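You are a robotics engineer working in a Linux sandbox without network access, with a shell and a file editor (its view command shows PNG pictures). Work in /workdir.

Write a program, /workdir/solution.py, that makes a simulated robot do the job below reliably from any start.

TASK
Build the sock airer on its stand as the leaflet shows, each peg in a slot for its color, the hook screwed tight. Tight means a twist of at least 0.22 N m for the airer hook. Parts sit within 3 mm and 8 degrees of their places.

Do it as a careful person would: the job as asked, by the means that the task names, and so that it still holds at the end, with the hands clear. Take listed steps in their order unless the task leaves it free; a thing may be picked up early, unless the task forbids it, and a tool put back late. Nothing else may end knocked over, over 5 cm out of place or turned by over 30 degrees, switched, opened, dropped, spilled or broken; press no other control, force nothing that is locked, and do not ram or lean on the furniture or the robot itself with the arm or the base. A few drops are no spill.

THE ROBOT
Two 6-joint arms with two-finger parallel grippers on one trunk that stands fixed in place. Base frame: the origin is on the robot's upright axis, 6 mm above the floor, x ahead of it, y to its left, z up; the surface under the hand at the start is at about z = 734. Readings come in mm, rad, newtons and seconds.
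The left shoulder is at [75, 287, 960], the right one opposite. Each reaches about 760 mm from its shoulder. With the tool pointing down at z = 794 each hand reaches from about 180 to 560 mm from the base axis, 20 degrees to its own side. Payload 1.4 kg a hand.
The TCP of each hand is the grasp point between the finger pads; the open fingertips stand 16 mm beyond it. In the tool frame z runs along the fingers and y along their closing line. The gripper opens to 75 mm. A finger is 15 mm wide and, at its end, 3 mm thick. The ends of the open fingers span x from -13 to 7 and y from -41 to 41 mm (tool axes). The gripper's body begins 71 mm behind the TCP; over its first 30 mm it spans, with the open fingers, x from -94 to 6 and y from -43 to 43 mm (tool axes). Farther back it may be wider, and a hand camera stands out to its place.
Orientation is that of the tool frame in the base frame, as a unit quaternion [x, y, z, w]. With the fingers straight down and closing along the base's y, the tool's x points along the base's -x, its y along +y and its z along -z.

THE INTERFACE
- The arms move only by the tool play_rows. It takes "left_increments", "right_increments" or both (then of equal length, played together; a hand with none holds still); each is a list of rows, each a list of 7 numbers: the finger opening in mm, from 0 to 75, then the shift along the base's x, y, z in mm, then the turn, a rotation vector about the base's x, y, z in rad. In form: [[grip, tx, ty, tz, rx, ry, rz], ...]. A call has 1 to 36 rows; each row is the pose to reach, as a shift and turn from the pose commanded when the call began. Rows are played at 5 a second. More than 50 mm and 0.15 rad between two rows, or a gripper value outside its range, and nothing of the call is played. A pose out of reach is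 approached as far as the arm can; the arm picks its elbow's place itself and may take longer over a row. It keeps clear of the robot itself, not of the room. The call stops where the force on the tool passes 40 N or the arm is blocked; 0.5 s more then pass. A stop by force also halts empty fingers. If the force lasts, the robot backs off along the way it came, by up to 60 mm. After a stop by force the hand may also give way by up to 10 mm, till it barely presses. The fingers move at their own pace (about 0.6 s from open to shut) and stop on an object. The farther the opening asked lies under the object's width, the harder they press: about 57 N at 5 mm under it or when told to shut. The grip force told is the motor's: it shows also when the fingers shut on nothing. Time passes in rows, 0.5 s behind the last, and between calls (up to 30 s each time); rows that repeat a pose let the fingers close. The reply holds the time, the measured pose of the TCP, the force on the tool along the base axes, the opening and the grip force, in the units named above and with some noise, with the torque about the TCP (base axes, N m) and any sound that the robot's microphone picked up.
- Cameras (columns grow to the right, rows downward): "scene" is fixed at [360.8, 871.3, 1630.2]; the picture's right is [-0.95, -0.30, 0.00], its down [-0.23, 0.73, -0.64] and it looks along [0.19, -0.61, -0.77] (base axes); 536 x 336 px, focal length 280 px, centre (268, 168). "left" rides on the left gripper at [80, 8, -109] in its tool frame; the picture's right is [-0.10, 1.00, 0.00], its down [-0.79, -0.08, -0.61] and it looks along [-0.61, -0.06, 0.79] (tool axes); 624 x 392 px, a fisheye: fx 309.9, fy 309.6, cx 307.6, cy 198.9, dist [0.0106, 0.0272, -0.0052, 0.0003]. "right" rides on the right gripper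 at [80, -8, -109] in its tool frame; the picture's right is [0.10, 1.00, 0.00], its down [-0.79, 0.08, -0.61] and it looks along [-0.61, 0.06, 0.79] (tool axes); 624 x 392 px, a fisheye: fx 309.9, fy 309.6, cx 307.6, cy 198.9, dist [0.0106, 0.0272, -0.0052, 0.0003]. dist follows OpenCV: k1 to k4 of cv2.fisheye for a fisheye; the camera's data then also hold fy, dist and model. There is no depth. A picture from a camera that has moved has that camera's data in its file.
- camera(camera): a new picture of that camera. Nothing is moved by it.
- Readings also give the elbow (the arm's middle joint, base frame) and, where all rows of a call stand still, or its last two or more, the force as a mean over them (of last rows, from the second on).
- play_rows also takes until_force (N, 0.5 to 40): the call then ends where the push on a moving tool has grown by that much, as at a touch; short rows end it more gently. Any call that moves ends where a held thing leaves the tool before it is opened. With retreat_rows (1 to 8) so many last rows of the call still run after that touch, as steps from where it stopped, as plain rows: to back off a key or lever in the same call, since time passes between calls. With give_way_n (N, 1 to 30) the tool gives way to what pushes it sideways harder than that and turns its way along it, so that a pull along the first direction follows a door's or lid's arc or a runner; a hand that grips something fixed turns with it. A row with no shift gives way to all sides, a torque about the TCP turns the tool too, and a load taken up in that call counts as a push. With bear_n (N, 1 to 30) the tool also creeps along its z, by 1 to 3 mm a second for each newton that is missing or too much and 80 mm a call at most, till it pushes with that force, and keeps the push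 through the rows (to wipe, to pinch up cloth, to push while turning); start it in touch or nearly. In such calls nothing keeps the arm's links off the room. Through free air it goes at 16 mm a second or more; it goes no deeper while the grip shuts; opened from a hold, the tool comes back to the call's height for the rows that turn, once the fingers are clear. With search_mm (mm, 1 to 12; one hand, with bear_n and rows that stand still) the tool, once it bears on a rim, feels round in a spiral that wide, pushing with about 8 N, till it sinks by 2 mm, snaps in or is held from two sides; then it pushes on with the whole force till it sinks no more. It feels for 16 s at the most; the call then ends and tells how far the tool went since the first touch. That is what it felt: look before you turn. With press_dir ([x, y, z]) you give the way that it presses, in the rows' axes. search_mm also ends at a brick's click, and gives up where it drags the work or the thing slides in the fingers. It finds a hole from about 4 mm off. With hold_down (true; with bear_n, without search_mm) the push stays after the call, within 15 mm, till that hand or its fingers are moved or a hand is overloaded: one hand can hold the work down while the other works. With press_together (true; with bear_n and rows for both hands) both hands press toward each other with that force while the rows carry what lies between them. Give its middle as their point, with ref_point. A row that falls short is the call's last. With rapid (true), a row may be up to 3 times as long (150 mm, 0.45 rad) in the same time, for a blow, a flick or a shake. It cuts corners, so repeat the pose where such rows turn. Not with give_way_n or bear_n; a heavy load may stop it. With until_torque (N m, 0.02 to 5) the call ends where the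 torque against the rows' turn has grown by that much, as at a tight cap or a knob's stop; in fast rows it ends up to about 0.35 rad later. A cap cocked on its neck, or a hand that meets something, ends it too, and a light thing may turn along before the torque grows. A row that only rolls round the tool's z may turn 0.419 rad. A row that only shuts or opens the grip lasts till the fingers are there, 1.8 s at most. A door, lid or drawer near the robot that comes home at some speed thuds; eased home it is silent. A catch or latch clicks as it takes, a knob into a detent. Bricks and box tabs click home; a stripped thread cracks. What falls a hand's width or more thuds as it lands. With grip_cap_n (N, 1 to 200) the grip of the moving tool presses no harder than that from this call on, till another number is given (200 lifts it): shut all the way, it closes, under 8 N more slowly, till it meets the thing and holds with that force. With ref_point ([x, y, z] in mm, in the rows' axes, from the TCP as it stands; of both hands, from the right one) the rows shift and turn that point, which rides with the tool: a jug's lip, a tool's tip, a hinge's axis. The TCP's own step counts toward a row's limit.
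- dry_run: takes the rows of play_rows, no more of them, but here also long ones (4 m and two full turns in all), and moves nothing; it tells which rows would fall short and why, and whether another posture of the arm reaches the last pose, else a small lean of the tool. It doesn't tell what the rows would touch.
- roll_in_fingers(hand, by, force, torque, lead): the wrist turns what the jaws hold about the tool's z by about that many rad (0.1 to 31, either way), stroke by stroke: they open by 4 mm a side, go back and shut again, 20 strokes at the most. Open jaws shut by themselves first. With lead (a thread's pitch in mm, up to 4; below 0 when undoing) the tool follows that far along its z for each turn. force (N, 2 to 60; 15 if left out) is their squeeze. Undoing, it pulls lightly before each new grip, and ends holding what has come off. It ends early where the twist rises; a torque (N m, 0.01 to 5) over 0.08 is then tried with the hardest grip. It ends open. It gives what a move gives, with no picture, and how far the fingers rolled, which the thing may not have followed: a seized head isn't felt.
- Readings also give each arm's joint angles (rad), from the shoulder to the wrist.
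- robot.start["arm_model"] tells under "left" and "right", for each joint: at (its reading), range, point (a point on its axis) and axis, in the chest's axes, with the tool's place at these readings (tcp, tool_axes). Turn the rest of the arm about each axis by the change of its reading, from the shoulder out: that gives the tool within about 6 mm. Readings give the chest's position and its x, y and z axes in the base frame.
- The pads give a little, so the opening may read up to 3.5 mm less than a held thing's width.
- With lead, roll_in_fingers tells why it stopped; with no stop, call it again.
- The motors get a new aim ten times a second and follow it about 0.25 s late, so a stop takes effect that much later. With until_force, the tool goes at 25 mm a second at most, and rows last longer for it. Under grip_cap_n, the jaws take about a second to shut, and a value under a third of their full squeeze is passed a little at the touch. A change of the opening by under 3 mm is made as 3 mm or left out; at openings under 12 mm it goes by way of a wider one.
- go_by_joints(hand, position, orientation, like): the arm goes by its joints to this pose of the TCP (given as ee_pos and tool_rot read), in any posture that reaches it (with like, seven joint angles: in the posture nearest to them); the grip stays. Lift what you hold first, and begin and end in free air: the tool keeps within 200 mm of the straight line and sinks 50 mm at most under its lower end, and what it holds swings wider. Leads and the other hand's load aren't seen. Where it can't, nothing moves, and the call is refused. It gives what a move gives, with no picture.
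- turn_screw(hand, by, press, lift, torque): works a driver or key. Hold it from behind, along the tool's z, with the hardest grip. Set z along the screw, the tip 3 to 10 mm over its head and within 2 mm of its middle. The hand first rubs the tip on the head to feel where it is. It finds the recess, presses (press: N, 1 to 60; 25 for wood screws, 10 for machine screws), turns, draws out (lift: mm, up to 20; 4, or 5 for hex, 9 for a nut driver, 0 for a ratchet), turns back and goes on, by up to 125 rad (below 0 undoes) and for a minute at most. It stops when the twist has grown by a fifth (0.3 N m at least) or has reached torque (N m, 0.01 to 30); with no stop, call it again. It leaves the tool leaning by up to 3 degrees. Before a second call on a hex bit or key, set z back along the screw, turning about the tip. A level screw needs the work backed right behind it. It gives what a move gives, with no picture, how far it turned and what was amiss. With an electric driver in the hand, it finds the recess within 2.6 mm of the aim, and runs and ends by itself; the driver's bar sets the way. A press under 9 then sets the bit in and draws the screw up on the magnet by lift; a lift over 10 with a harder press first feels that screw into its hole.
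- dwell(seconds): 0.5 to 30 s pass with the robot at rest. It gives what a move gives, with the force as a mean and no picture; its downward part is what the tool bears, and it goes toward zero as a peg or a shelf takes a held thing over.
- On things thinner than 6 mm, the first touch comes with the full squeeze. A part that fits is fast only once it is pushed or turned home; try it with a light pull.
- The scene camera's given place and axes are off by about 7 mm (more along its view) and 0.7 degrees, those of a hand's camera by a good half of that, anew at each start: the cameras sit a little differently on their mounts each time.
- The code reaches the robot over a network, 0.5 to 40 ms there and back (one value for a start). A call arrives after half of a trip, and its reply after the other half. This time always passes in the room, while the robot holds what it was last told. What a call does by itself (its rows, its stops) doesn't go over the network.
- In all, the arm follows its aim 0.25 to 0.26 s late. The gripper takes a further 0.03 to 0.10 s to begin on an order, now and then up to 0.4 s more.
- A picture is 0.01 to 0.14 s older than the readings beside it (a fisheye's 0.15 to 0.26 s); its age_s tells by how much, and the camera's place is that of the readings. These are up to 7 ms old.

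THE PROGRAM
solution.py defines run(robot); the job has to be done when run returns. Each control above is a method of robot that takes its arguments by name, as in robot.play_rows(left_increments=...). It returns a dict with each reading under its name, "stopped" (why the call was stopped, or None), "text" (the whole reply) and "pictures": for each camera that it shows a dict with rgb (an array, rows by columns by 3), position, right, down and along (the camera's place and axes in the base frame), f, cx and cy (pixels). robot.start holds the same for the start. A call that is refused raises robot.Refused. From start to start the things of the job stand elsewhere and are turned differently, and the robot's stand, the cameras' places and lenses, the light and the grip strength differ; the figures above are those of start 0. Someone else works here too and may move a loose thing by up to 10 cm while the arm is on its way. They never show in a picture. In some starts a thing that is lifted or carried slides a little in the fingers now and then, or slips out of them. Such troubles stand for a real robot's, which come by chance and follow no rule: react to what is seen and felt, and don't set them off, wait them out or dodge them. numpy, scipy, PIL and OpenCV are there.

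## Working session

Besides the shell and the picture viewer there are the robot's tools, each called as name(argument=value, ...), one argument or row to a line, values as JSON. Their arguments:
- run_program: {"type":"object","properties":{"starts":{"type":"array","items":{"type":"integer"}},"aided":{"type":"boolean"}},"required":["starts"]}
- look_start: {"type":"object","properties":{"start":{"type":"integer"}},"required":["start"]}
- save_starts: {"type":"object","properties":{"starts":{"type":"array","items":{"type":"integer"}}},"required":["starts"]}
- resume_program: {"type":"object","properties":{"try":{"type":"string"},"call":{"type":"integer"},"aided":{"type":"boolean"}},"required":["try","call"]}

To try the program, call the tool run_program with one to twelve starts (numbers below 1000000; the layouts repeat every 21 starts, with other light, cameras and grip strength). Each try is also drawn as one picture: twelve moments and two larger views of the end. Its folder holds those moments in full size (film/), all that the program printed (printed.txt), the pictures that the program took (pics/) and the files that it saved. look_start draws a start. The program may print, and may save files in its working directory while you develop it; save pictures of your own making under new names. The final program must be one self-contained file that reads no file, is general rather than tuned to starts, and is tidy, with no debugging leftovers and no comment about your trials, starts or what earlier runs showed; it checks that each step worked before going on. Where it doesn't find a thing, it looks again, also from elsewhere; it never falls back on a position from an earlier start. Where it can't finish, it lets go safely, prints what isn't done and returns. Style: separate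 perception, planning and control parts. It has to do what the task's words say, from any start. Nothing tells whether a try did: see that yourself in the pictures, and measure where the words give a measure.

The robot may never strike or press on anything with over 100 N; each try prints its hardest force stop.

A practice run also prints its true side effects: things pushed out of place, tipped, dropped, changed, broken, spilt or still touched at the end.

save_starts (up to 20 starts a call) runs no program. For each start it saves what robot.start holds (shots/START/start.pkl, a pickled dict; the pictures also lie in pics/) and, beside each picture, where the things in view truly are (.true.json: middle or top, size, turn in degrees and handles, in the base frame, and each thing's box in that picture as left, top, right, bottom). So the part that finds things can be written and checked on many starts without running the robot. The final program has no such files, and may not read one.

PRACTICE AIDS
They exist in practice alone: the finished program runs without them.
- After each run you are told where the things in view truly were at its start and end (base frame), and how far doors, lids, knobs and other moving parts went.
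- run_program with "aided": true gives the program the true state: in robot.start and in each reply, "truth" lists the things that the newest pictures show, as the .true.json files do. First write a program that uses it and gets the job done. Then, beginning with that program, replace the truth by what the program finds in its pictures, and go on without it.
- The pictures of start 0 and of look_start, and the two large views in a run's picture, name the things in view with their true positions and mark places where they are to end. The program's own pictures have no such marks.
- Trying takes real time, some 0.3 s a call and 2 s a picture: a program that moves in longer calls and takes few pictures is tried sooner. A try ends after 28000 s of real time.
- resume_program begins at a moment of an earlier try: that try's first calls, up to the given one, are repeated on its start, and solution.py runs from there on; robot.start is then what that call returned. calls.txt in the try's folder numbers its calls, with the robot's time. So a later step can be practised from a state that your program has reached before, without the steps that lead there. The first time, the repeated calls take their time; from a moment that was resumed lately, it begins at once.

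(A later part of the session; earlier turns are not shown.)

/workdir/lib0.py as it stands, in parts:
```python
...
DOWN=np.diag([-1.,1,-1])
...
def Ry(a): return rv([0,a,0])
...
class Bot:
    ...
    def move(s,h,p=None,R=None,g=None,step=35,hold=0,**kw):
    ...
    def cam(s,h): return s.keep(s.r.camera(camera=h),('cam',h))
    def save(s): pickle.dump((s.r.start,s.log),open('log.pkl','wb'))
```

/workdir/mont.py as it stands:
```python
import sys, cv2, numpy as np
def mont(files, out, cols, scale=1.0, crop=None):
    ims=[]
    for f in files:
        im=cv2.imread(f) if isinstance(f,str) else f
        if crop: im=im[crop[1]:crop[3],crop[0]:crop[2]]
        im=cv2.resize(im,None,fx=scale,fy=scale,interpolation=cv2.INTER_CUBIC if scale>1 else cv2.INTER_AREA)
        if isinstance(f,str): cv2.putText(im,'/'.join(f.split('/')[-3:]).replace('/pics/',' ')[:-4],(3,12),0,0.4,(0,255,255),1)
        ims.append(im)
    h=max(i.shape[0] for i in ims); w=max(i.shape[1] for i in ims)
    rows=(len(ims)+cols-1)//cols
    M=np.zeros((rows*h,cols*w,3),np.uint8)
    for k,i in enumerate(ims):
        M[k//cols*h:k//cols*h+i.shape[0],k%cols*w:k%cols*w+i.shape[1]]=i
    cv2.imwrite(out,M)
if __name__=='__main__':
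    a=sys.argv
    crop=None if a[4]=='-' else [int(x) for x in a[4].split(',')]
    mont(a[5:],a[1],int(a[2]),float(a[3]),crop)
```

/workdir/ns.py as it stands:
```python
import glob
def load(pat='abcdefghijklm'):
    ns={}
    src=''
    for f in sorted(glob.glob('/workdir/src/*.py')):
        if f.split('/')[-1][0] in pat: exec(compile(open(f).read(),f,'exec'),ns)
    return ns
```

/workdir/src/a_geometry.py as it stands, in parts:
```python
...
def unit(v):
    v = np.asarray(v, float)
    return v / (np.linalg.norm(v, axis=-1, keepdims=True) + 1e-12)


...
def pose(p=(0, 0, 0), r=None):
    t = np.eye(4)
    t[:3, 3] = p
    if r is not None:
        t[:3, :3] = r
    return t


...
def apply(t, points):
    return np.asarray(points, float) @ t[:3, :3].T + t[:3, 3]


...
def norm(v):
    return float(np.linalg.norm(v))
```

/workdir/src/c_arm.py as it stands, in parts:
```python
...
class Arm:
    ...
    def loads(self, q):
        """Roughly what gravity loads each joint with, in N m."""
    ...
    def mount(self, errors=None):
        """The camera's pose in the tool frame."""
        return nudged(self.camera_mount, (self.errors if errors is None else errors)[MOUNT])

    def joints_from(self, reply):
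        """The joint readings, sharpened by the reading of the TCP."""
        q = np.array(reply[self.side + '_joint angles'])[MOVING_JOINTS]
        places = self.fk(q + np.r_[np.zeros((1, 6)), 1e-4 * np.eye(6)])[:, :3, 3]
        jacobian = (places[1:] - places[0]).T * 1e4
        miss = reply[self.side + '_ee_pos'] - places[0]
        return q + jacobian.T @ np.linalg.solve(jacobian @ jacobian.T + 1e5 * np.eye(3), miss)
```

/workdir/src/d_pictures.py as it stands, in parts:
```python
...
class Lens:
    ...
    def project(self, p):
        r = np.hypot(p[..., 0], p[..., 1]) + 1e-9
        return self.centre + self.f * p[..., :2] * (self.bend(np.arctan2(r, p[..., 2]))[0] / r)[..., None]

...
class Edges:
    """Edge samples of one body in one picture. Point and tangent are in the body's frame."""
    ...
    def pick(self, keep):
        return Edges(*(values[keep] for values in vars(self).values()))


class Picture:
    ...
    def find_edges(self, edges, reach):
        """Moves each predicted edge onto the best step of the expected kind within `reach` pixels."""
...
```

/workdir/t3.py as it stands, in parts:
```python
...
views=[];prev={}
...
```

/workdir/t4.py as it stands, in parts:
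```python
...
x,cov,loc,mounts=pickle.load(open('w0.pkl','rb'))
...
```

View /workdir/v/a.png

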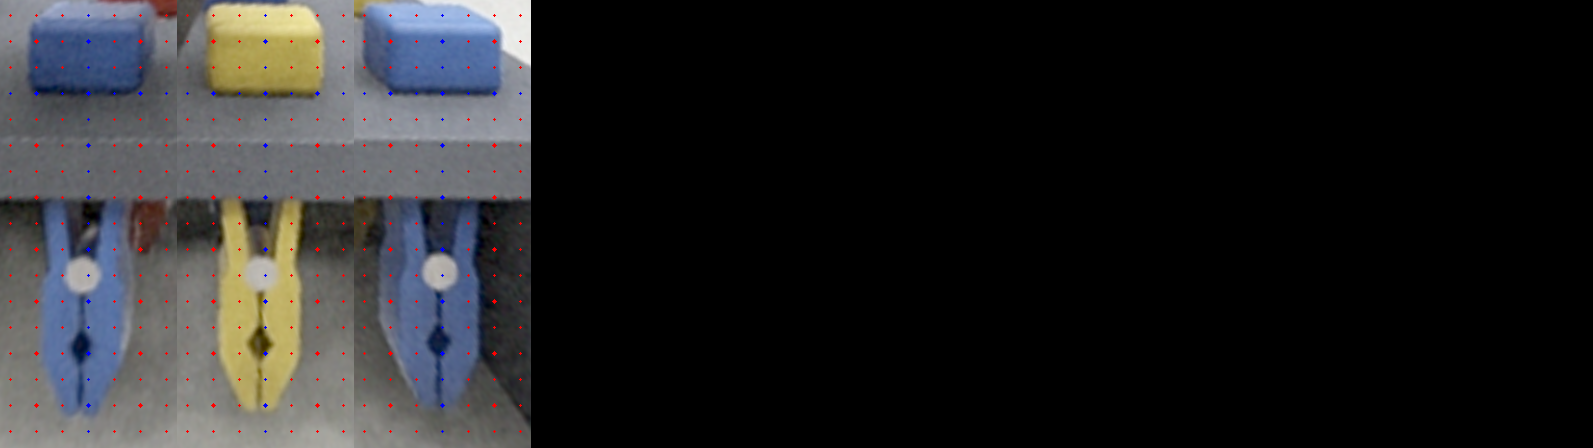

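```bash
cd /workdir && cat > t5.py <<'EOF'
exec(open('t4.py').read().split("if __name__")[0])
from scipy.optimize import least_squares
from mont import mont
# vertices of a finger's outline (x, y beyond the pad, z): inner base, inner mid, tip inner, tip outer, outer...
V0=np.array([(-85,2,-65),(-30,1,-18),(-3,0,16),(5,0,16),(5,3,16),(7,9,-8),(10,27,-42),(11,31,-62)],float)
def outline(V,side,gap): return V*(1,side,1)+(0,side*gap/2,0)
data=[]
for i in list(range(34,39))+list(range(74,79)):
    v=views[i];data.append((v,inv(v.arm.mount()),v.posture.gap))
def samples(V):
    P=[];T=[]
    for a,b in zip(V[:-1],V[1:]):
        n=int(np.clip(norm(b-a)/3,2,10))
        for t in (np.arange(n)+1)/(n+1): P.append(a+t*(b-a));T.append(unit(b-a))
    return np.array(P),np.array(T)
cnt=[int(np.clip(norm(b-a)/3,2,10)) for a,b in zip(V0[:-1],V0[1:])]
def samples(V):
    P=np.vstack([a+((np.arange(n)+1)/(n+1))[:,None]*(b-a) for a,b,n in zip(V[:-1],V[1:],cnt)]);T=np.vstack([np.tile(unit(b-a),(n,1)) for a,b,n in zip(V[:-1],V[1:],cnt)]);return P,T
V=V0.copy();dm={h:np.zeros(3) for h in HANDS}
for reach in(14,8,4,3,2):
    M=[]
    for v,m,g in data:
        pic=v.picture;pic.free=np.ones_like(pic.free)
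        for side in(-1,1):
            P,T=samples(outline(V,side,g));P=P+dm[v.arm.side];u=pic.lens.project(apply(m,P));d=unit(pic.lens.project(apply(m,P+.1*T))-u);n=side*np.c_[d[:,1],-d[:,0]]
            idx=np.arange(len(P));ok=(u[:,1]<272)&((g>10)|(idx>=sum(cnt[:3])))
            e=Edges(idx[:,None]*1.,T,u,n,0*u[:,0],np.tile([.6,0,0],(len(u),1))).pick(ok)
            e=pic.find_edges(e,reach);M.append((v,m,g,side,e))
    def res(p):
        V=p[:V0.size].reshape(-1,3);R=[];d={'left':p[-3:],'right':-p[-3:]}
        for v,m,g,side,e in M:
            P=samples(outline(V,side,g))[0][e.point[:,0].astype(int)]+d[v.arm.side]
            R.append(((e.pixel-v.picture.lens.project(apply(m,P)))*e.normal).sum(1))
        return np.r_[np.concatenate(R),(p[:V0.size]-V0.ravel())/5,p[-3:]/3]
    r=least_squares(res,np.r_[V.ravel(),dm['left']],loss='soft_l1',f_scale=.5,max_nfev=15);V=r.x[:V0.size].reshape(-1,3);dm={'left':r.x[-3:],'right':-r.x[-3:]}
    print(reach,len(r.fun),np.median(np.abs(r.fun)),dm['left'])
print(V)
ims=[]
for k in(0,2,5,9):
    v,m,g=data[k];im=(255*np.clip(v.picture.rgb[...,::-1]*.85,0,1)**.6).astype(np.uint8);im=cv2.resize(im[130:392,80:540],None,fx=1.75,fy=1.75,interpolation=cv2.INTER_CUBIC)
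    for side in(-1,1):
        u=(v.picture.lens.project(apply(m,samples(outline(V,side,g))[0]+dm[v.arm.side]))-[80,130]+.5)*1.75-.5
        for p in u: cv2.circle(im,tuple(p.round().astype(int)),1,(0,0,255),-1)
    ims.append(im)
mont(ims,'v/a.png',2,1)
EOF
OMP_NUM_THREADS=1 python3 t5.py
```

```text
14 532 0.5942837833165474 [-0.44  0.23  0.87]
8 490 0.5342647639060071 [-0.37  0.27  0.61]
4 625 0.5562079668222176 [-0.4   0.32  0.8 ]
3 614 0.4996679120445431 [-0.38  0.33  0.71]
2 581 0.5112101425018678 [-0.35  0.27  0.7 ]
[[-84.24   3.73 -65.82]
 [-32.92   0.67 -18.39]
 [ -6.05  -0.16  14.09]
 [  5.51   0.19  15.23]
 [  6.82   2.41  13.55]
 [  7.3    6.95 -13.93]
 [  6.46  25.91 -57.29]
 [ 10.66  31.47 -60.58]]
```

View /workdir/v/a.png

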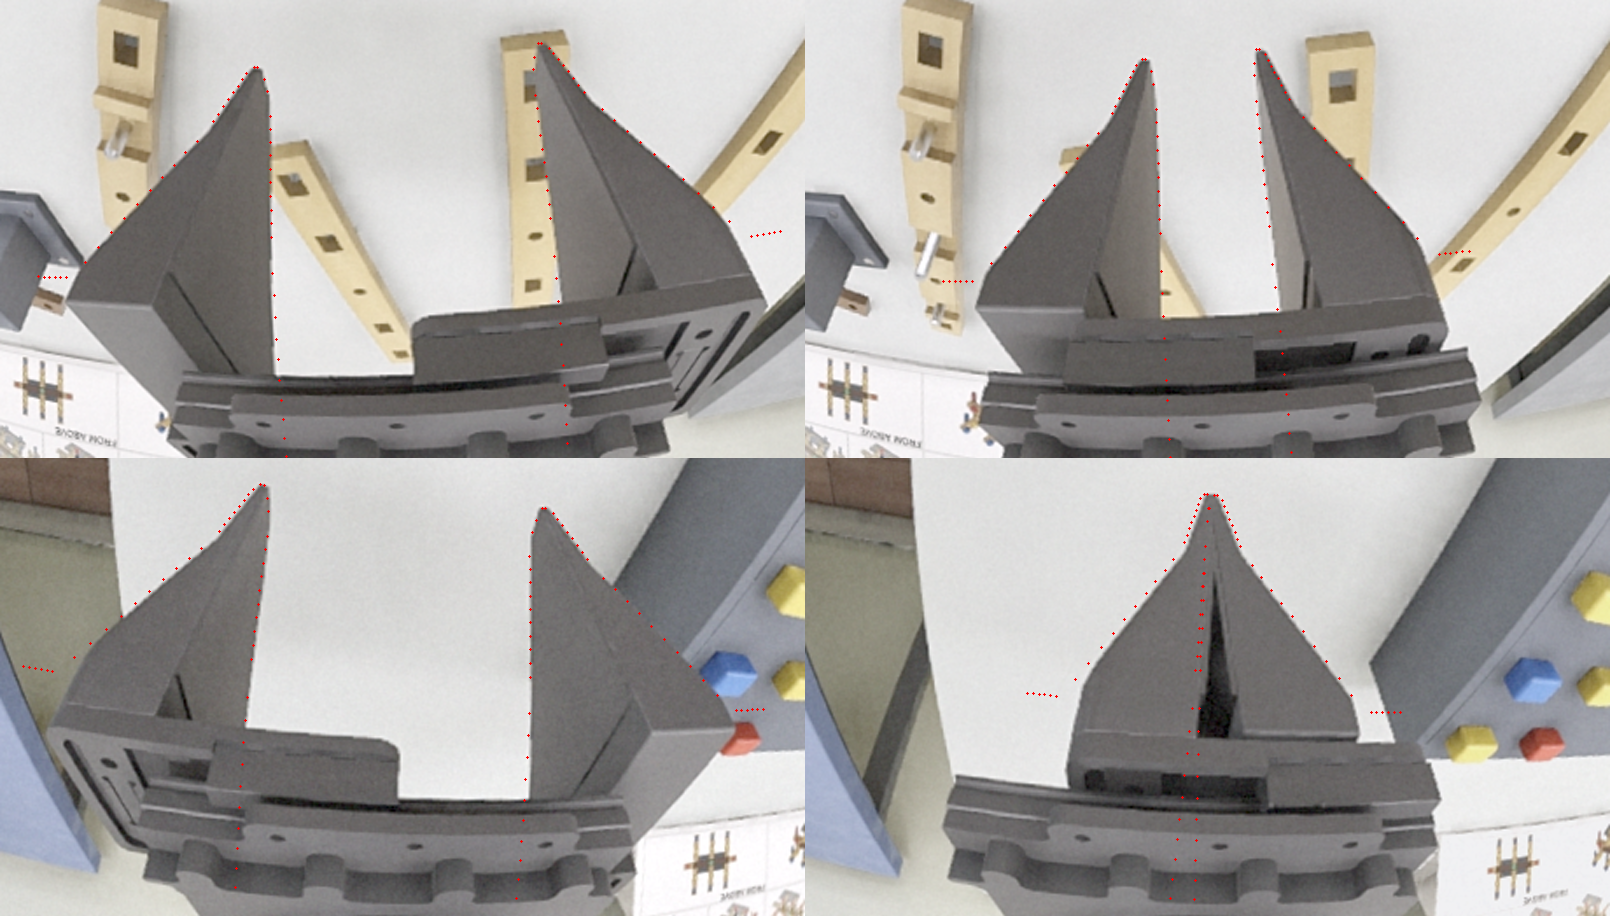

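```bash
cd /workdir && cat > t6.py <<'EOF'
import ns,pickle,numpy as np
N=ns.load('abc');globals().update({k:v for k,v in N.items() if not k.startswith('_')})
np.set_printoptions(precision=2,suppress=True,linewidth=200)
s,log=pickle.load(open('runs/006_start0/log.pkl','rb'))
A={h:Arm(s,h) for h in HANDS};prev={};R=[]
for what,cmd,r in log:
    if what[0]!='move': continue
    h=what[1];qc=A[h].ik(pose(*cmd[h]));q=A[h].joints_from(r)
    if h in prev: R.append((h,qc,q,qc-prev[h][0],q-prev[h][1],cmd[h][0],np.array(r[h+'_ee_pos'])))
    prev[h]=(qc,q)
for h in HANDS:
    big=[x for x in R if x[0]==h and np.abs(x[3]).max()>.2]
    lag=np.array([x[1]-x[2] for x in big]);d=np.array([x[3] for x in big]);L=np.array([A[h].loads(x[2]) for x in big])
    for j in range(6):
        m=np.abs(d[:,j])>.03;M=np.c_[np.ones(m.sum()),np.sign(d[m,j]),L[m,j],np.tanh(d[m,j]/.5)];c=np.linalg.lstsq(M,lag[m,j],rcond=None)[0]
        print(h,j,'const,sign,load,size (mrad)',c*1e3,'res',round((lag[m,j]-M@c).std()*1e3,2))
for x in R[-75:-12]: print(x[5],'dcmd',x[3][:5]*1e3,'lag',(x[1]-x[2])[:6]*1e3,'err',x[6]-x[5])
EOF
python3 t6.py
```

```text
left 0 const,sign,load,size (mrad) [ 0.64  2.86  0.   -2.79] res 2.25
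left 1 const,sign,load,size (mrad) [-4.25  4.29  0.6   5.52] res 5.18
left 2 const,sign,load,size (mrad) [-69.27  -1.78  11.86  11.28] res 7.74
left 3 const,sign,load,size (mrad) [  9.37   0.68 -17.2    4.16] res 5.71
left 4 const,sign,load,size (mrad) [1.33 2.94 3.92 2.41] res 2.34
left 5 const,sign,load,size (mrad) [ -0.7    1.72 -14.08   3.18] res 2.87
right 0 const,sign,load,size (mrad) [ 0.17  4.16  0.   -3.06] res 2.06
right 1 const,sign,load,size (mrad) [-0.83  4.8   0.05  2.9 ] res 3.72
right 2 const,sign,load,size (mrad) [-17.13  -1.18   2.76   8.82] res 7.32
right 3 const,sign,load,size (mrad) [0.98 5.45 1.47 0.94] res 5.09
right 4 const,sign,load,size (mrad) [0.28 3.86 0.99 1.52] res 2.15
right 5 const,sign,load,size (mrad) [ 0.57  5.27 -5.74 -1.91] res 2.38
[521. 250. 900.] dcmd [-0.24  4.45 -7.35  2.89 -0.07] lag [  2.18  17.33 -22.71  10.93   9.99   1.89] err [-2.5 -0.2  1.7]
[522. 250. 900.] dcmd [-0.24  4.47 -7.4   2.92 -0.07] lag [  2.78  11.38 -14.24   8.96  10.33   1.55] err [-1.  -0.4  1.3]
[523. 250. 900.] dcmd [-0.24  4.49 -7.45  2.95 -0.07] lag [  2.75  10.87 -11.45   7.17  10.19   1.33] err [-0.6 -0.4  1.8]
[524. 250. 900.] dcmd [-0.24  4.52 -7.51  2.98 -0.07] lag [ 5.74  8.23 -8.12  6.08 10.03  3.13] err [0.  1.1 1.5]
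[525. 250. 900.] dcmd [-0.24  4.54 -7.56  3.01 -0.07] lag [ 2.4   6.79 -3.93  3.83 10.    0.9 ] err [ 0.2 -0.6  2. ]
[526. 250. 900.] dcmd [-0.24  4.57 -7.62  3.05 -0.07] lag [ 3.   10.22 -8.08  3.46  9.99  2.65] err [-0.5 -0.2  2.3]
[528. 250. 900.] dcmd [ -0.47   9.21 -15.42   6.2   -0.14] lag [ 2.31  7.6  -7.19  4.29  9.58  0.28] err [-0.4 -0.4  1.7]
[530. 250. 900.] dcmd [ -0.46   9.32 -15.67   6.34  -0.14] lag [ 1.92  9.37 -5.98  3.83  9.42 -0.16] err [ 0.  -0.6  2.7]
[534. 250. 900.] dcmd [ -0.91  19.   -32.15  13.12  -0.27] lag [ 2.04  6.42 -3.21  0.84  9.14 -1.03] err [-0.2 -0.5  2.1]
[538. 250. 900.] dcmd [ -0.9   19.52 -33.31  13.76  -0.26] lag [  0.22  11.51 -13.36   8.05   8.85  -1.89] err [-0.6 -1.3  1.7]
[537. 250. 900.] dcmd [ 0.22 -4.93  8.44 -3.51  0.07] lag [ 0.31  6.57 -4.91  4.55  8.96 -1.69] err [ 0.4 -1.4  1.7]
[536. 250. 900.] dcmd [ 0.22 -4.9   8.37 -3.46  0.07] lag [ 0.27  2.04  3.62  1.05  9.12 -1.5 ] err [ 1.4 -1.6  2. ]
[535. 250. 900.] dcmd [ 0.23 -4.86  8.29 -3.42  0.07] lag [ 1.6  -2.94  6.27 -1.    9.15 -1.26] err [ 1.1 -0.9  0.4]
[534. 250. 900.] dcmd [ 0.23 -4.83  8.21 -3.38  0.07] lag [ 1.   -7.58 12.6  -4.37  9.15 -1.03] err [ 1.6 -1.2  0. ]
[532. 250. 900.] dcmd [ 0.46 -9.56 16.21 -6.64  0.13] lag [  1.17 -11.21   2.68  -5.5    9.38  -0.63] err [-1.2 -0.9 -4.7]
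[530. 250. 900.] dcmd [ 0.46 -9.44 15.94 -6.48  0.13] lag [ 2.01 -8.07  4.2  -6.77  9.38 -0.14] err [-1.2 -0.4 -2.7]
[528. 250. 900.] dcmd [ 0.46 -9.32 15.67 -6.34  0.14] lag [  2.41 -10.49   7.93  -7.99   9.54   0.3 ] err [-0.6 -0.3 -2.8]
[526. 250. 900.] dcmd [ 0.47 -9.21 15.42 -6.2   0.14] lag [  2.83 -12.56  10.89  -8.71   9.7    0.73] err [ 0.1 -0.2 -2.9]
[524. 250. 900.] dcmd [ 0.47 -9.11 15.19 -6.06  0.14] lag [ 0.73 -7.47  1.95 -4.03  8.04  1.13] err [-1.  -0.9 -2.9]
[522. 250. 900.] dcmd [ 0.48 -9.01 14.96 -5.93  0.14] lag [ 3.1  -6.48 -0.57 -3.46 10.22  1.58] err [-1.6 -0.1 -3.1]
[520. 250. 900.] dcmd [ 0.48 -8.92 14.74 -5.81  0.14] lag [ 3.75 -7.57  2.21 -5.68 10.3   2.05] err [-1.2  0.2 -2.7]
[520. 251. 900.] dcmd [-2.18 -0.51  0.84 -0.4  -0.64] lag [ 1.9  -4.91 -2.17 -3.82  9.53 -0.01] err [-1.7 -0.5 -2.9]
[520. 252. 900.] dcmd [-2.18 -0.5   0.82 -0.39 -0.64] lag [ 1.04 -5.51 -1.47 -4.27  8.78 -2.07] err [-1.7 -0.8 -3. ]
[520. 253. 900.] dcmd [-2.18 -0.48  0.8  -0.38 -0.64] lag [ 0.95 -6.05 -0.9  -4.87  8.1  -2.14] err [-1.8 -0.7 -3.1]
[520. 254. 900.] dcmd [-2.18 -0.47  0.79 -0.38 -0.64] lag [ 0.79 -6.59  0.08 -5.01  7.45 -2.23] err [-1.5 -0.7 -3.1]
[520. 255. 900.] dcmd [-2.19 -0.46  0.77 -0.37 -0.64] lag [ 0.77 -5.64  0.52 -5.36  7.11 -3.4 ] err [-1.4 -0.9 -2.7]
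[520. 256. 900.] dcmd [-2.19 -0.45  0.75 -0.36 -0.64] lag [-1.93 -7.52  1.63 -5.7   6.29 -5.45] err [-1.4 -2.  -3.1]
[520. 258. 900.] dcmd [-4.38 -0.88  1.45 -0.69 -1.29] lag [-0.45 -5.72 -0.52 -3.83  5.05 -4.64] err [-1.5 -1.1 -2.9]
[520. 260. 900.] dcmd [-4.38 -0.84  1.39 -0.66 -1.29] lag [ 0.86 -5.47 -0.3  -4.27  3.88 -2.85] err [-1.4 -0.3 -2.5]
[520. 264. 900.] dcmd [-8.77 -1.55  2.56 -1.22 -2.58] lag [ 0.27 -5.87  1.9  -5.36  1.23 -4.22] err [-1.  -0.2 -2.3]
[520. 268. 900.] dcmd [-8.78 -1.38  2.29 -1.09 -2.59] lag [ 0.58 -6.58  0.35 -2.69 -0.39 -4.6 ] err [-0.9  0.2 -2.8]
[520. 267. 900.] dcmd [ 2.2   0.33 -0.55  0.26  0.65] lag [ 1.11 -7.11  1.36 -4.38 -0.86 -2.47] err [-1.   0.7 -3. ]
[520. 266. 900.] dcmd [ 2.2   0.34 -0.56  0.27  0.65] lag [ 2.6  -4.5  -2.17 -2.24  0.04 -0.44] err [-1.3  1.2 -2.7]
[520. 265. 900.] dcmd [ 2.19  0.35 -0.58  0.28  0.65] lag [ 2.45 -3.91 -2.59 -1.94  0.45  1.72] err [-1.3  1.3 -2.5]
[520. 264. 900.] dcmd [ 2.19  0.36 -0.6   0.29  0.65] lag [ 4.03 -4.98 -2.82 -1.6   1.32  2.76] err [-1.3  1.8 -2.9]
[520. 262. 900.] dcmd [ 4.39  0.75 -1.25  0.6   1.29] lag [ 5.24 -2.9  -4.56 -1.12  2.31  5.03] err [-1.5  2.5 -2.6]
[520. 260. 900.] dcmd [ 4.38  0.79 -1.32  0.63  1.29] lag [ 4.86 -3.68 -5.51 -0.36  3.52  5.24] err [-1.6  2.2 -3.1]
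[520. 258. 900.] dcmd [ 4.38  0.84 -1.39  0.66  1.29] lag [ 4.23 -1.74 -7.57  0.12  4.81  4.43] err [-2.   1.7 -3. ]
[520. 256. 900.] dcmd [ 4.38  0.88 -1.45  0.69  1.29] lag [ 3.43 -0.56 -7.55  1.14  6.16  3.59] err [-1.6  1.  -2.4]
[520. 254. 900.] dcmd [ 4.37  0.92 -1.52  0.73  1.29] lag [ 5.14  0.29 -3.6   1.36  7.68  5.72] err [-0.6  1.4 -0.9]
[520. 252. 900.] dcmd [ 4.37  0.96 -1.59  0.76  1.28] lag [ 4.53  0.76 -5.45  2.14  8.96  4.89] err [-0.9  0.9 -1.3]
[520. 250. 900.] dcmd [ 4.36  1.   -1.66  0.79  1.28] lag [ 3.75  2.11 -6.86  3.    8.3   4.05] err [-1.   0.6 -1. ]
[520. 250. 901.] dcmd [ 0.   -0.44 -3.26  3.7   0.  ] lag [ 4.98  1.85 -9.58  5.15 10.21  4.07] err [-1.   0.9 -1.8]
[520. 250. 902.] dcmd [ 0.   -0.42 -3.29  3.71  0.  ] lag [  5.06   1.6  -12.72   6.91  10.19   4.07] err [-1.4  1.  -2.7]
[520. 250. 903.] dcmd [ 0.   -0.41 -3.31  3.72  0.  ] lag [ 3.31  0.7  -8.47  7.47  8.45  4.01] err [-0.3  0.2 -2. ]
[520. 250. 904.] dcmd [ 0.   -0.39 -3.34  3.73  0.  ] lag [ 4.42  0.47 -7.75  6.16 10.06  4.11] err [-0.4  0.7 -1.9]
[520. 250. 905.] dcmd [ 0.   -0.37 -3.36  3.74  0.  ] lag [ 4.24  0.1  -8.23  5.78 10.12  4.1 ] err [-0.7  0.6 -2.2]
[520. 250. 906.] dcmd [ 0.   -0.36 -3.39  3.75  0.  ] lag [ 3.02 -0.28 -4.4   2.76  8.56  1.98] err [-0.4 -0.1 -1.4]
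[520. 250. 908.] dcmd [ 0.   -0.67 -6.86  7.52  0.  ] lag [ 7.04 -2.36 -4.16  3.03 10.19  4.08] err [-0.3  1.8 -2.1]
[520. 250. 910.] dcmd [ 0.   -0.6  -6.96  7.56  0.  ] lag [ 3.78 -1.56 -5.55  5.5  10.29  4.05] err [-0.2  0.2 -2.2]
[520. 250. 914.] dcmd [  0.    -1.   -14.24  15.24   0.  ] lag [ 4.08 -2.17  0.05  3.4  10.18  4.07] err [ 1.   0.3 -0.9]
[520. 250. 918.] dcmd [  0.    -0.72 -14.68  15.41   0.  ] lag [ 3.78 -2.95 -4.89  4.57 10.29  2.05] err [-0.1  0.1 -2.6]
[520. 250. 917.] dcmd [ 0.    0.15  3.71 -3.87  0.  ] lag [ 3.79 -2.83 -1.09  0.82 10.28  2.05] err [ 0.   0.1 -1.6]
[520. 250. 916.] dcmd [ 0.    0.17  3.68 -3.86  0.  ] lag [ 3.79 -2.79  2.54 -3.02 10.28  2.05] err [ 0.   0.1 -0.7]
[520. 250. 915.] dcmd [ 0.    0.19  3.66 -3.85  0.  ] lag [ 3.91 -2.42  3.44 -4.71 10.24  2.05] err [-0.1  0.2 -0.3]
[520. 250. 914.] dcmd [ 0.    0.21  3.63 -3.84  0.  ] lag [ 3.69 -2.59 -0.61 -2.04 10.32  2.04] err [-0.7  0.1 -1.5]
[520. 250. 912.] dcmd [ 0.    0.47  7.17 -7.64  0.  ] lag [ 1.86 -1.36  5.27 -7.4   8.26  2.05] err [-0.4 -0.4  0.7]
[520. 250. 910.] dcmd [ 0.    0.53  7.07 -7.6   0.  ] lag [ 5.08 -1.04  4.66 -5.59 10.18  2.09] err [-0.2  0.8  0.7]
[520. 250. 908.] dcmd [ 0.    0.6   6.96 -7.56  0.  ] lag [ 3.92 -1.07  6.47 -6.92 10.23  2.07] err [0.  0.2 1. ]
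[520. 250. 906.] dcmd [ 0.    0.67  6.86 -7.52  0.  ] lag [ 4.06  0.04 -0.18 -4.19 10.18  2.07] err [-0.9  0.4 -0.2]
[520. 250. 904.] dcmd [ 0.    0.73  6.75 -7.48  0.  ] lag [ 3.88  0.56  2.46 -4.67 10.25  2.06] err [-0.3  0.2  0.7]
[520. 250. 902.] dcmd [ 0.    0.79  6.65 -7.45  0.  ] lag [ 3.77  1.04  1.83 -7.23 10.29  2.05] err [-1.1  0.2  0.6]
[520. 250. 900.] dcmd [ 0.    0.86  6.55 -7.41  0.  ] lag [ 4.03  0.72  7.49 -9.01 10.2   2.08] err [-0.2  0.3  2.2]
```

```bash
cd /workdir && cat > solution.py <<'EOF'
import sys,time; sys.path.insert(0,'/workdir')
from lib0 import *
import lib0
lib0.print=lambda *a,**k:None
def run(robot):
    b=Bot(robot);h='left'
    b.move('right',[300,-420,980],Ry(-.3)@DOWN)
    p=np.array([540,250,900.]);b.move(h,p,Ry(-.4)@DOWN)
    def tag(t): b.log.append((('tag',t),None,None))
    tag('zero1')
    for k in range(12): b.move(h)
    tag('zero6')
    for k in range(8): b.move(h,hold=5)
    tag('tiny')
    for k in range(20): b.move(h,b.cmd[h][0]+[0,.3,0])
    tag('back')
    for k in range(20): b.move(h,b.cmd[h][0]-[0,.3,0],hold=3)
    for nm,kw in(('down1',dict(step=8)),('down4',dict(step=2)),('downhold',dict(step=8,hold=4)),('downuf',dict(step=8,until_force=30))):
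        b.move(h,p+[0,0,50]);tag(nm)
        for k in range(12): b.move(h,b.cmd[h][0]-[0,0,6],**kw)
    tag('touch')
    b.move(h,[440,230,850],Ry(-.2)@DOWN,g=0);b.move(h,[440,230,762]);b.cam(h)
    for k in range(14):
        r=b.move(h,b.cmd[h][0]-[0,0,2],hold=2)
        if k%2: b.cam(h)
        if r['stopped']: print(r['text']);break
    for k in range(8): b.move(h,b.cmd[h][0]+[0,0,3],hold=2)
    b.move(h,[440,230,850])
    print(robot.dry_run(left_increments=[[0,-200,0,0,0,0,0]]))
    b.save()
EOF
```

```text
(no output)
```

run_program(
  starts=[0],
)

```text
start 0: the program ran to its end; ended at 149 s after 148 calls; force stops 0; side effects: none; picture: runs/007_start0/film.png
truly, at the start (base frame, mm): airer spine middle [574.0, 265.0, 758.0], turned -25.0 degrees; cross bar middle [584.0, 619.0, 740.0], turned -18.0 degrees; cross bar middle [648.0, 400.0, 740.0], turned 9.0 degrees; cross bar middle [593.0, 510.0, 740.0], turned 5.0 degrees; cover strip middle [648.0, 19.0, 739.0], turned -120.0 degrees; red hanging peg middle [539.0, -239.0, 777.0], turned -96.0 degrees; red hanging peg middle [446.0, -176.0, 777.0], turned -96.0 degrees; yellow hanging peg middle [402.0, -117.0, 777.0], turned -96.0 degrees; yellow hanging peg middle [391.0, -224.0, 777.0], turned -96.0 degrees; yellow hanging peg middle [435.0, -282.0, 777.0], turned -96.0 degrees; yellow hanging peg middle [501.0, -127.0, 777.0], turned -96.0 degrees; yellow hanging peg middle [490.0, -234.0, 777.0], turned -96.0 degrees; yellow hanging peg middle [533.0, -293.0, 777.0], turned -96.0 degrees; blue hanging peg middle [396.0, -170.0, 777.0], turned -96.0 degrees; blue hanging peg middle [385.0, -277.0, 777.0], turned -96.0 degrees; blue hanging peg middle [451.0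, -122.0, 777.0], turned -96.0 degrees
truly, at the end (base frame, mm): airer spine middle [574.0, 265.0, 758.0], turned -25.0 degrees; cross bar middle [584.0, 619.0, 740.0], turned -18.0 degrees; cross bar middle [648.0, 400.0, 740.0], turned 9.0 degrees; cross bar middle [593.0, 510.0, 740.0], turned 5.0 degrees; cover strip middle [648.0, 19.0, 739.0], turned -120.0 degrees; red hanging peg middle [446.0, -176.0, 777.0], turned -96.0 degrees; yellow hanging peg middle [402.0, -117.0, 777.0], turned -96.0 degrees; yellow hanging peg middle [391.0, -224.0, 777.0], turned -96.0 degrees; yellow hanging peg middle [435.0, -282.0, 777.0], turned -96.0 degrees; yellow hanging peg middle [501.0, -127.0, 777.0], turned -96.0 degrees; yellow hanging peg middle [533.0, -293.0, 777.0], turned -96.0 degrees; blue hanging peg middle [396.0, -170.0, 777.0], turned -96.0 degrees; blue hanging peg middle [385.0, -277.0, 777.0], turned -96.0 degrees; blue hanging peg middle [451.0, -122.0, 777.0], turned -96.0 degrees; blue hanging peg middle [440.0, -229.0, 777.0], turned -96.0 degrees; blue hanging peg middle [495.0, -181.0, 777.0], turned -96.0 degrees
{'stopped': None, 'text': 'every row is in reach', 'every row is in reach': '', 'pictures': {}}
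```

```bash
cd /workdir && cat > t7.py <<'EOF'
import ns,pickle,numpy as np
N=ns.load('abc');globals().update({k:v for k,v in N.items() if not k.startswith('_')})
np.set_printoptions(precision=1,suppress=True,linewidth=250)
s,log=pickle.load(open('runs/007_start0/log.pkl','rb'))
A=Arm(s,'left');G={};tag=None
for what,cmd,r in log:
    if what[0]=='tag': tag=what[1];G[tag]=[]
    if what[0]!='move' or tag is None: continue
    qc=A.ik(pose(*cmd['left']));q=np.array(r['left_joint angles'])[MOVING_JOINTS]
    G[tag].append(np.r_[np.array(r['left_ee_pos'])-cmd['left'][0],(qc-q)*1e3,r['left_ft_force'],cmd['left'][0][2]])
for t,v in G.items():
    v=np.array(v);print(t)
    for k in ([0,1,2,3,7] if t!='touch' else [12,0,2,9,11]): print('  ',k,v[:,k])
EOF
python3 t7.py
```

```text
zero1
   0 [-1.2 -1.2 -1.2 -1.2 -1.2 -1.2 -1.2 -1.2 -1.1 -1.1 -1.1 -1.1]
   1 [0.5 0.5 0.5 0.5 0.5 0.5 0.5 0.5 0.5 0.5 0.5 0.5]
   2 [1.9 1.9 1.9 1.9 1.9 1.9 1.9 1.9 1.9 1.9 1.9 1.9]
   3 [1.3 1.3 1.3 1.3 1.3 1.3 1.3 1.3 1.3 1.3 1.3 1.3]
   7 [-2.7 -2.7 -2.7 -2.7 -2.7 -2.7 -2.7 -2.7 -2.7 -2.7 -2.7 -2.7]
zero6
   0 [-1.1 -1.1 -1.1 -1.1 -1.1 -1.1 -1.1 -1.1]
   1 [0.5 0.5 0.5 0.5 0.5 0.5 0.5 0.5]
   2 [1.9 1.9 1.9 1.9 1.9 1.9 1.9 1.9]
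   3 [1.3 1.3 1.3 1.3 1.3 1.3 1.3 1.3]
   7 [-2.7 -2.7 -2.7 -2.7 -2.7 -2.7 -2.7 -2.7]
tiny
   0 [-1.1 -1.1 -1.1 -1.  -1.1 -0.8 -0.9 -0.9 -0.9 -0.8 -0.8 -0.2 -0.2 -0.2 -0.2  0.   0.   0.4  0.4  0.4]
   1 [ 0.2 -0.1 -0.4 -0.3 -0.7 -0.9  0.3 -0.1 -0.4 -0.7 -1.  -0.5 -0.8 -1.1 -0.9 -0.8 -0.6 -0.1  0.1 -0.2]
   2 [1.9 1.9 1.9 1.9 1.9 2.  1.5 1.6 1.6 1.6 1.6 1.5 1.5 1.5 1.6 1.8 1.8 1.8 1.8 1.8]
   3 [ 0.6 -0.  -0.7 -1.3 -2.  -2.6 -0.3 -0.9 -1.6 -2.2 -2.9 -1.6 -2.2 -2.9 -1.5 -2.2 -0.8 -0.5 -1.1 -1.8]
   7 [-3.  -3.2 -3.5 -1.7 -4.  -2.2 -2.5 -2.7 -3.  -3.3 -3.5 -2.8 -3.  -3.3 -3.5 -3.8 -4.  -4.3 -4.5 -4.8]
back
   0 [ 0.4 -0.2 -0.1 -0.1 -0.1 -0.1 -0.1 -0.5 -0.5 -0.5 -0.5 -0.4 -0.2 -0.2 -0.3 -0.3 -0.3 -0.3 -0.5 -0.5 -0.6]
   1 [0.1 0.2 0.6 0.9 0.8 0.9 1.2 1.  1.3 1.6 1.9 1.7 1.7 2.  2.  2.3 2.5 2.8 2.  2.3 1.8]
   2 [ 1.8  1.   1.   1.   1.   1.   1.   1.   1.   1.   1.   1.1  1.   1.   1.1  1.1  1.1  1.1  1.2  1.2 -3.9]
   3 [-1.1 -0.5  0.2  0.8  0.5  1.1  1.8  0.4  1.1  1.8  2.4  3.1  3.7  4.4  3.   3.7  4.3  5.   3.6  4.3  3.3]
   7 [-4.5 -4.3 -4.  -3.8 -3.5 -3.3 -3.  -2.8 -2.5 -2.3 -2.  -1.7 -1.5 -1.2 -1.  -0.7 -0.5 -0.2  0.   0.3  0.3]
down1
   0 [ 0.2  0.2 -1.2 -0.9  0.  -0.8 -0.1  0.5  0.1  0.4  0.4  0.7  1.8]
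   1 [2.8 1.7 2.2 1.7 2.  2.  1.7 2.  1.8 1.4 2.  0.9 1.8]
   2 [ 0.7 -0.2 -1.3 -1.   0.8  0.3  2.3  2.8  2.6  2.8  2.5  2.6 -3.6]
   3 [4.3 3.3 4.3 3.3 3.3 4.3 3.3 4.3 3.3 3.3 4.3 1.3 4.3]
   7 [ 0.3  0.3  0.3  0.3  0.3  0.3  0.3  0.3 -0.7  0.3  0.3 -0.7  0.3]
down4
   0 [ 0.7 -0.4  0.2 -0.6 -0.3 -0.3  0.  -0.6  0.3  0.8 -0.2  0.3  0.1]
   1 [1.2 0.8 1.5 1.4 1.  1.4 1.3 1.  1.3 0.9 0.5 0.8 0.9]
   2 [-1.8 -3.4 -0.8 -1.9 -0.4 -1.1  0.4  0.8  2.7  4.1  3.5  3.1 -4.5]
   3 [3.3 1.3 3.3 3.3 3.3 3.3 3.3 3.3 3.3 3.3 1.3 1.3 1.3]
   7 [ 0.3 -0.7  0.3  0.3  0.3  0.3  0.3  0.3  0.3  0.3 -0.7  0.3  0.3]
downhold
   0 [ 0.3 -0.7 -0.4 -0.2 -0.8 -0.3 -0.6 -0.5  0.3 -0.3 -0.2  0.3  0.7]
   1 [ 0.9  0.9  0.7  1.   0.8  0.9  1.3  0.7  0.5  0.4  0.6  0.5 -0.2]
   2 [-3.1 -2.7 -1.7 -1.8 -1.6  0.3 -0.6  0.9  3.4  3.1  2.6  3.6 -6.4]
   3 [ 3.3  1.3  1.3  3.3  1.3  1.3  3.3  1.3  1.3  1.3  1.3  1.3 -0.7]
   7 [ 0.3  0.3  0.3  0.3  0.3  0.3  0.3  0.3  0.3  0.3  0.3  0.3 -0.7]
downuf
   0 [ 0.9 -0.4 -0.5  0.3 -0.5  0.1 -0.2 -0.5 -0.4 -0.5 -0.2  0.6]
   1 [-0.2  0.3  0.8  0.  -0.3 -0.1  0.7  0.8  0.2  1.5  0.5  1.1]
   2 [-2.9 -2.6 -3.7 -0.2 -1.5 -0.1  0.2  0.7  1.4  2.7  3.9  3. ]
   3 [-0.7  1.3  3.3  1.3 -0.7 -0.7  1.3  1.3 -0.7  3.3  1.3  3.3]
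   7 [-0.7  0.3  0.3 -0.7 -0.7 -0.7  0.3  0.3 -0.7  0.3  0.3  0.3]
touch
   12 [850. 762. 760. 758. 756. 754. 752. 750. 748. 746. 744. 742. 740. 738. 736. 734. 737. 740. 743. 746. 749. 752. 755. 758. 850.]
   0 [ 0.5  1.6  0.7  1.2  0.8  0.9  0.   0.2  0.9  1.   1.   1.   0.7  0.8  0.7  0.7  0.7  0.7  0.7  0.8  1.   1.  -1.2 -1.2  0.4]
   2 [-3.1  2.2  1.4  2.4  2.5  2.4  2.   2.   2.8  4.5  6.4  8.3 10.2 12.1 14.  15.8 13.  10.2  7.4  4.6  1.8 -1.  -3.3 -3.4 -3.2]
   9 [ 2.  -1.7  0.1  0.1  0.6  0.9  0.1  0.7 -0.2 -0.2 -1.2 -1.2 -1.4 -1.9 -3.5 -2.2 -0.9 -0.7 -1.3  0.6  0.8  0.7 -0.1  0.2  2.4]
   11 [-0.4  1.1  0.   0.2  0.5  0.4  0.6 -0.8  1.3  3.3  3.   3.8  4.   6.7  6.4  8.8  8.6  7.   6.6  4.2  1.6  0.3  0.   0.1 -1.3]
```

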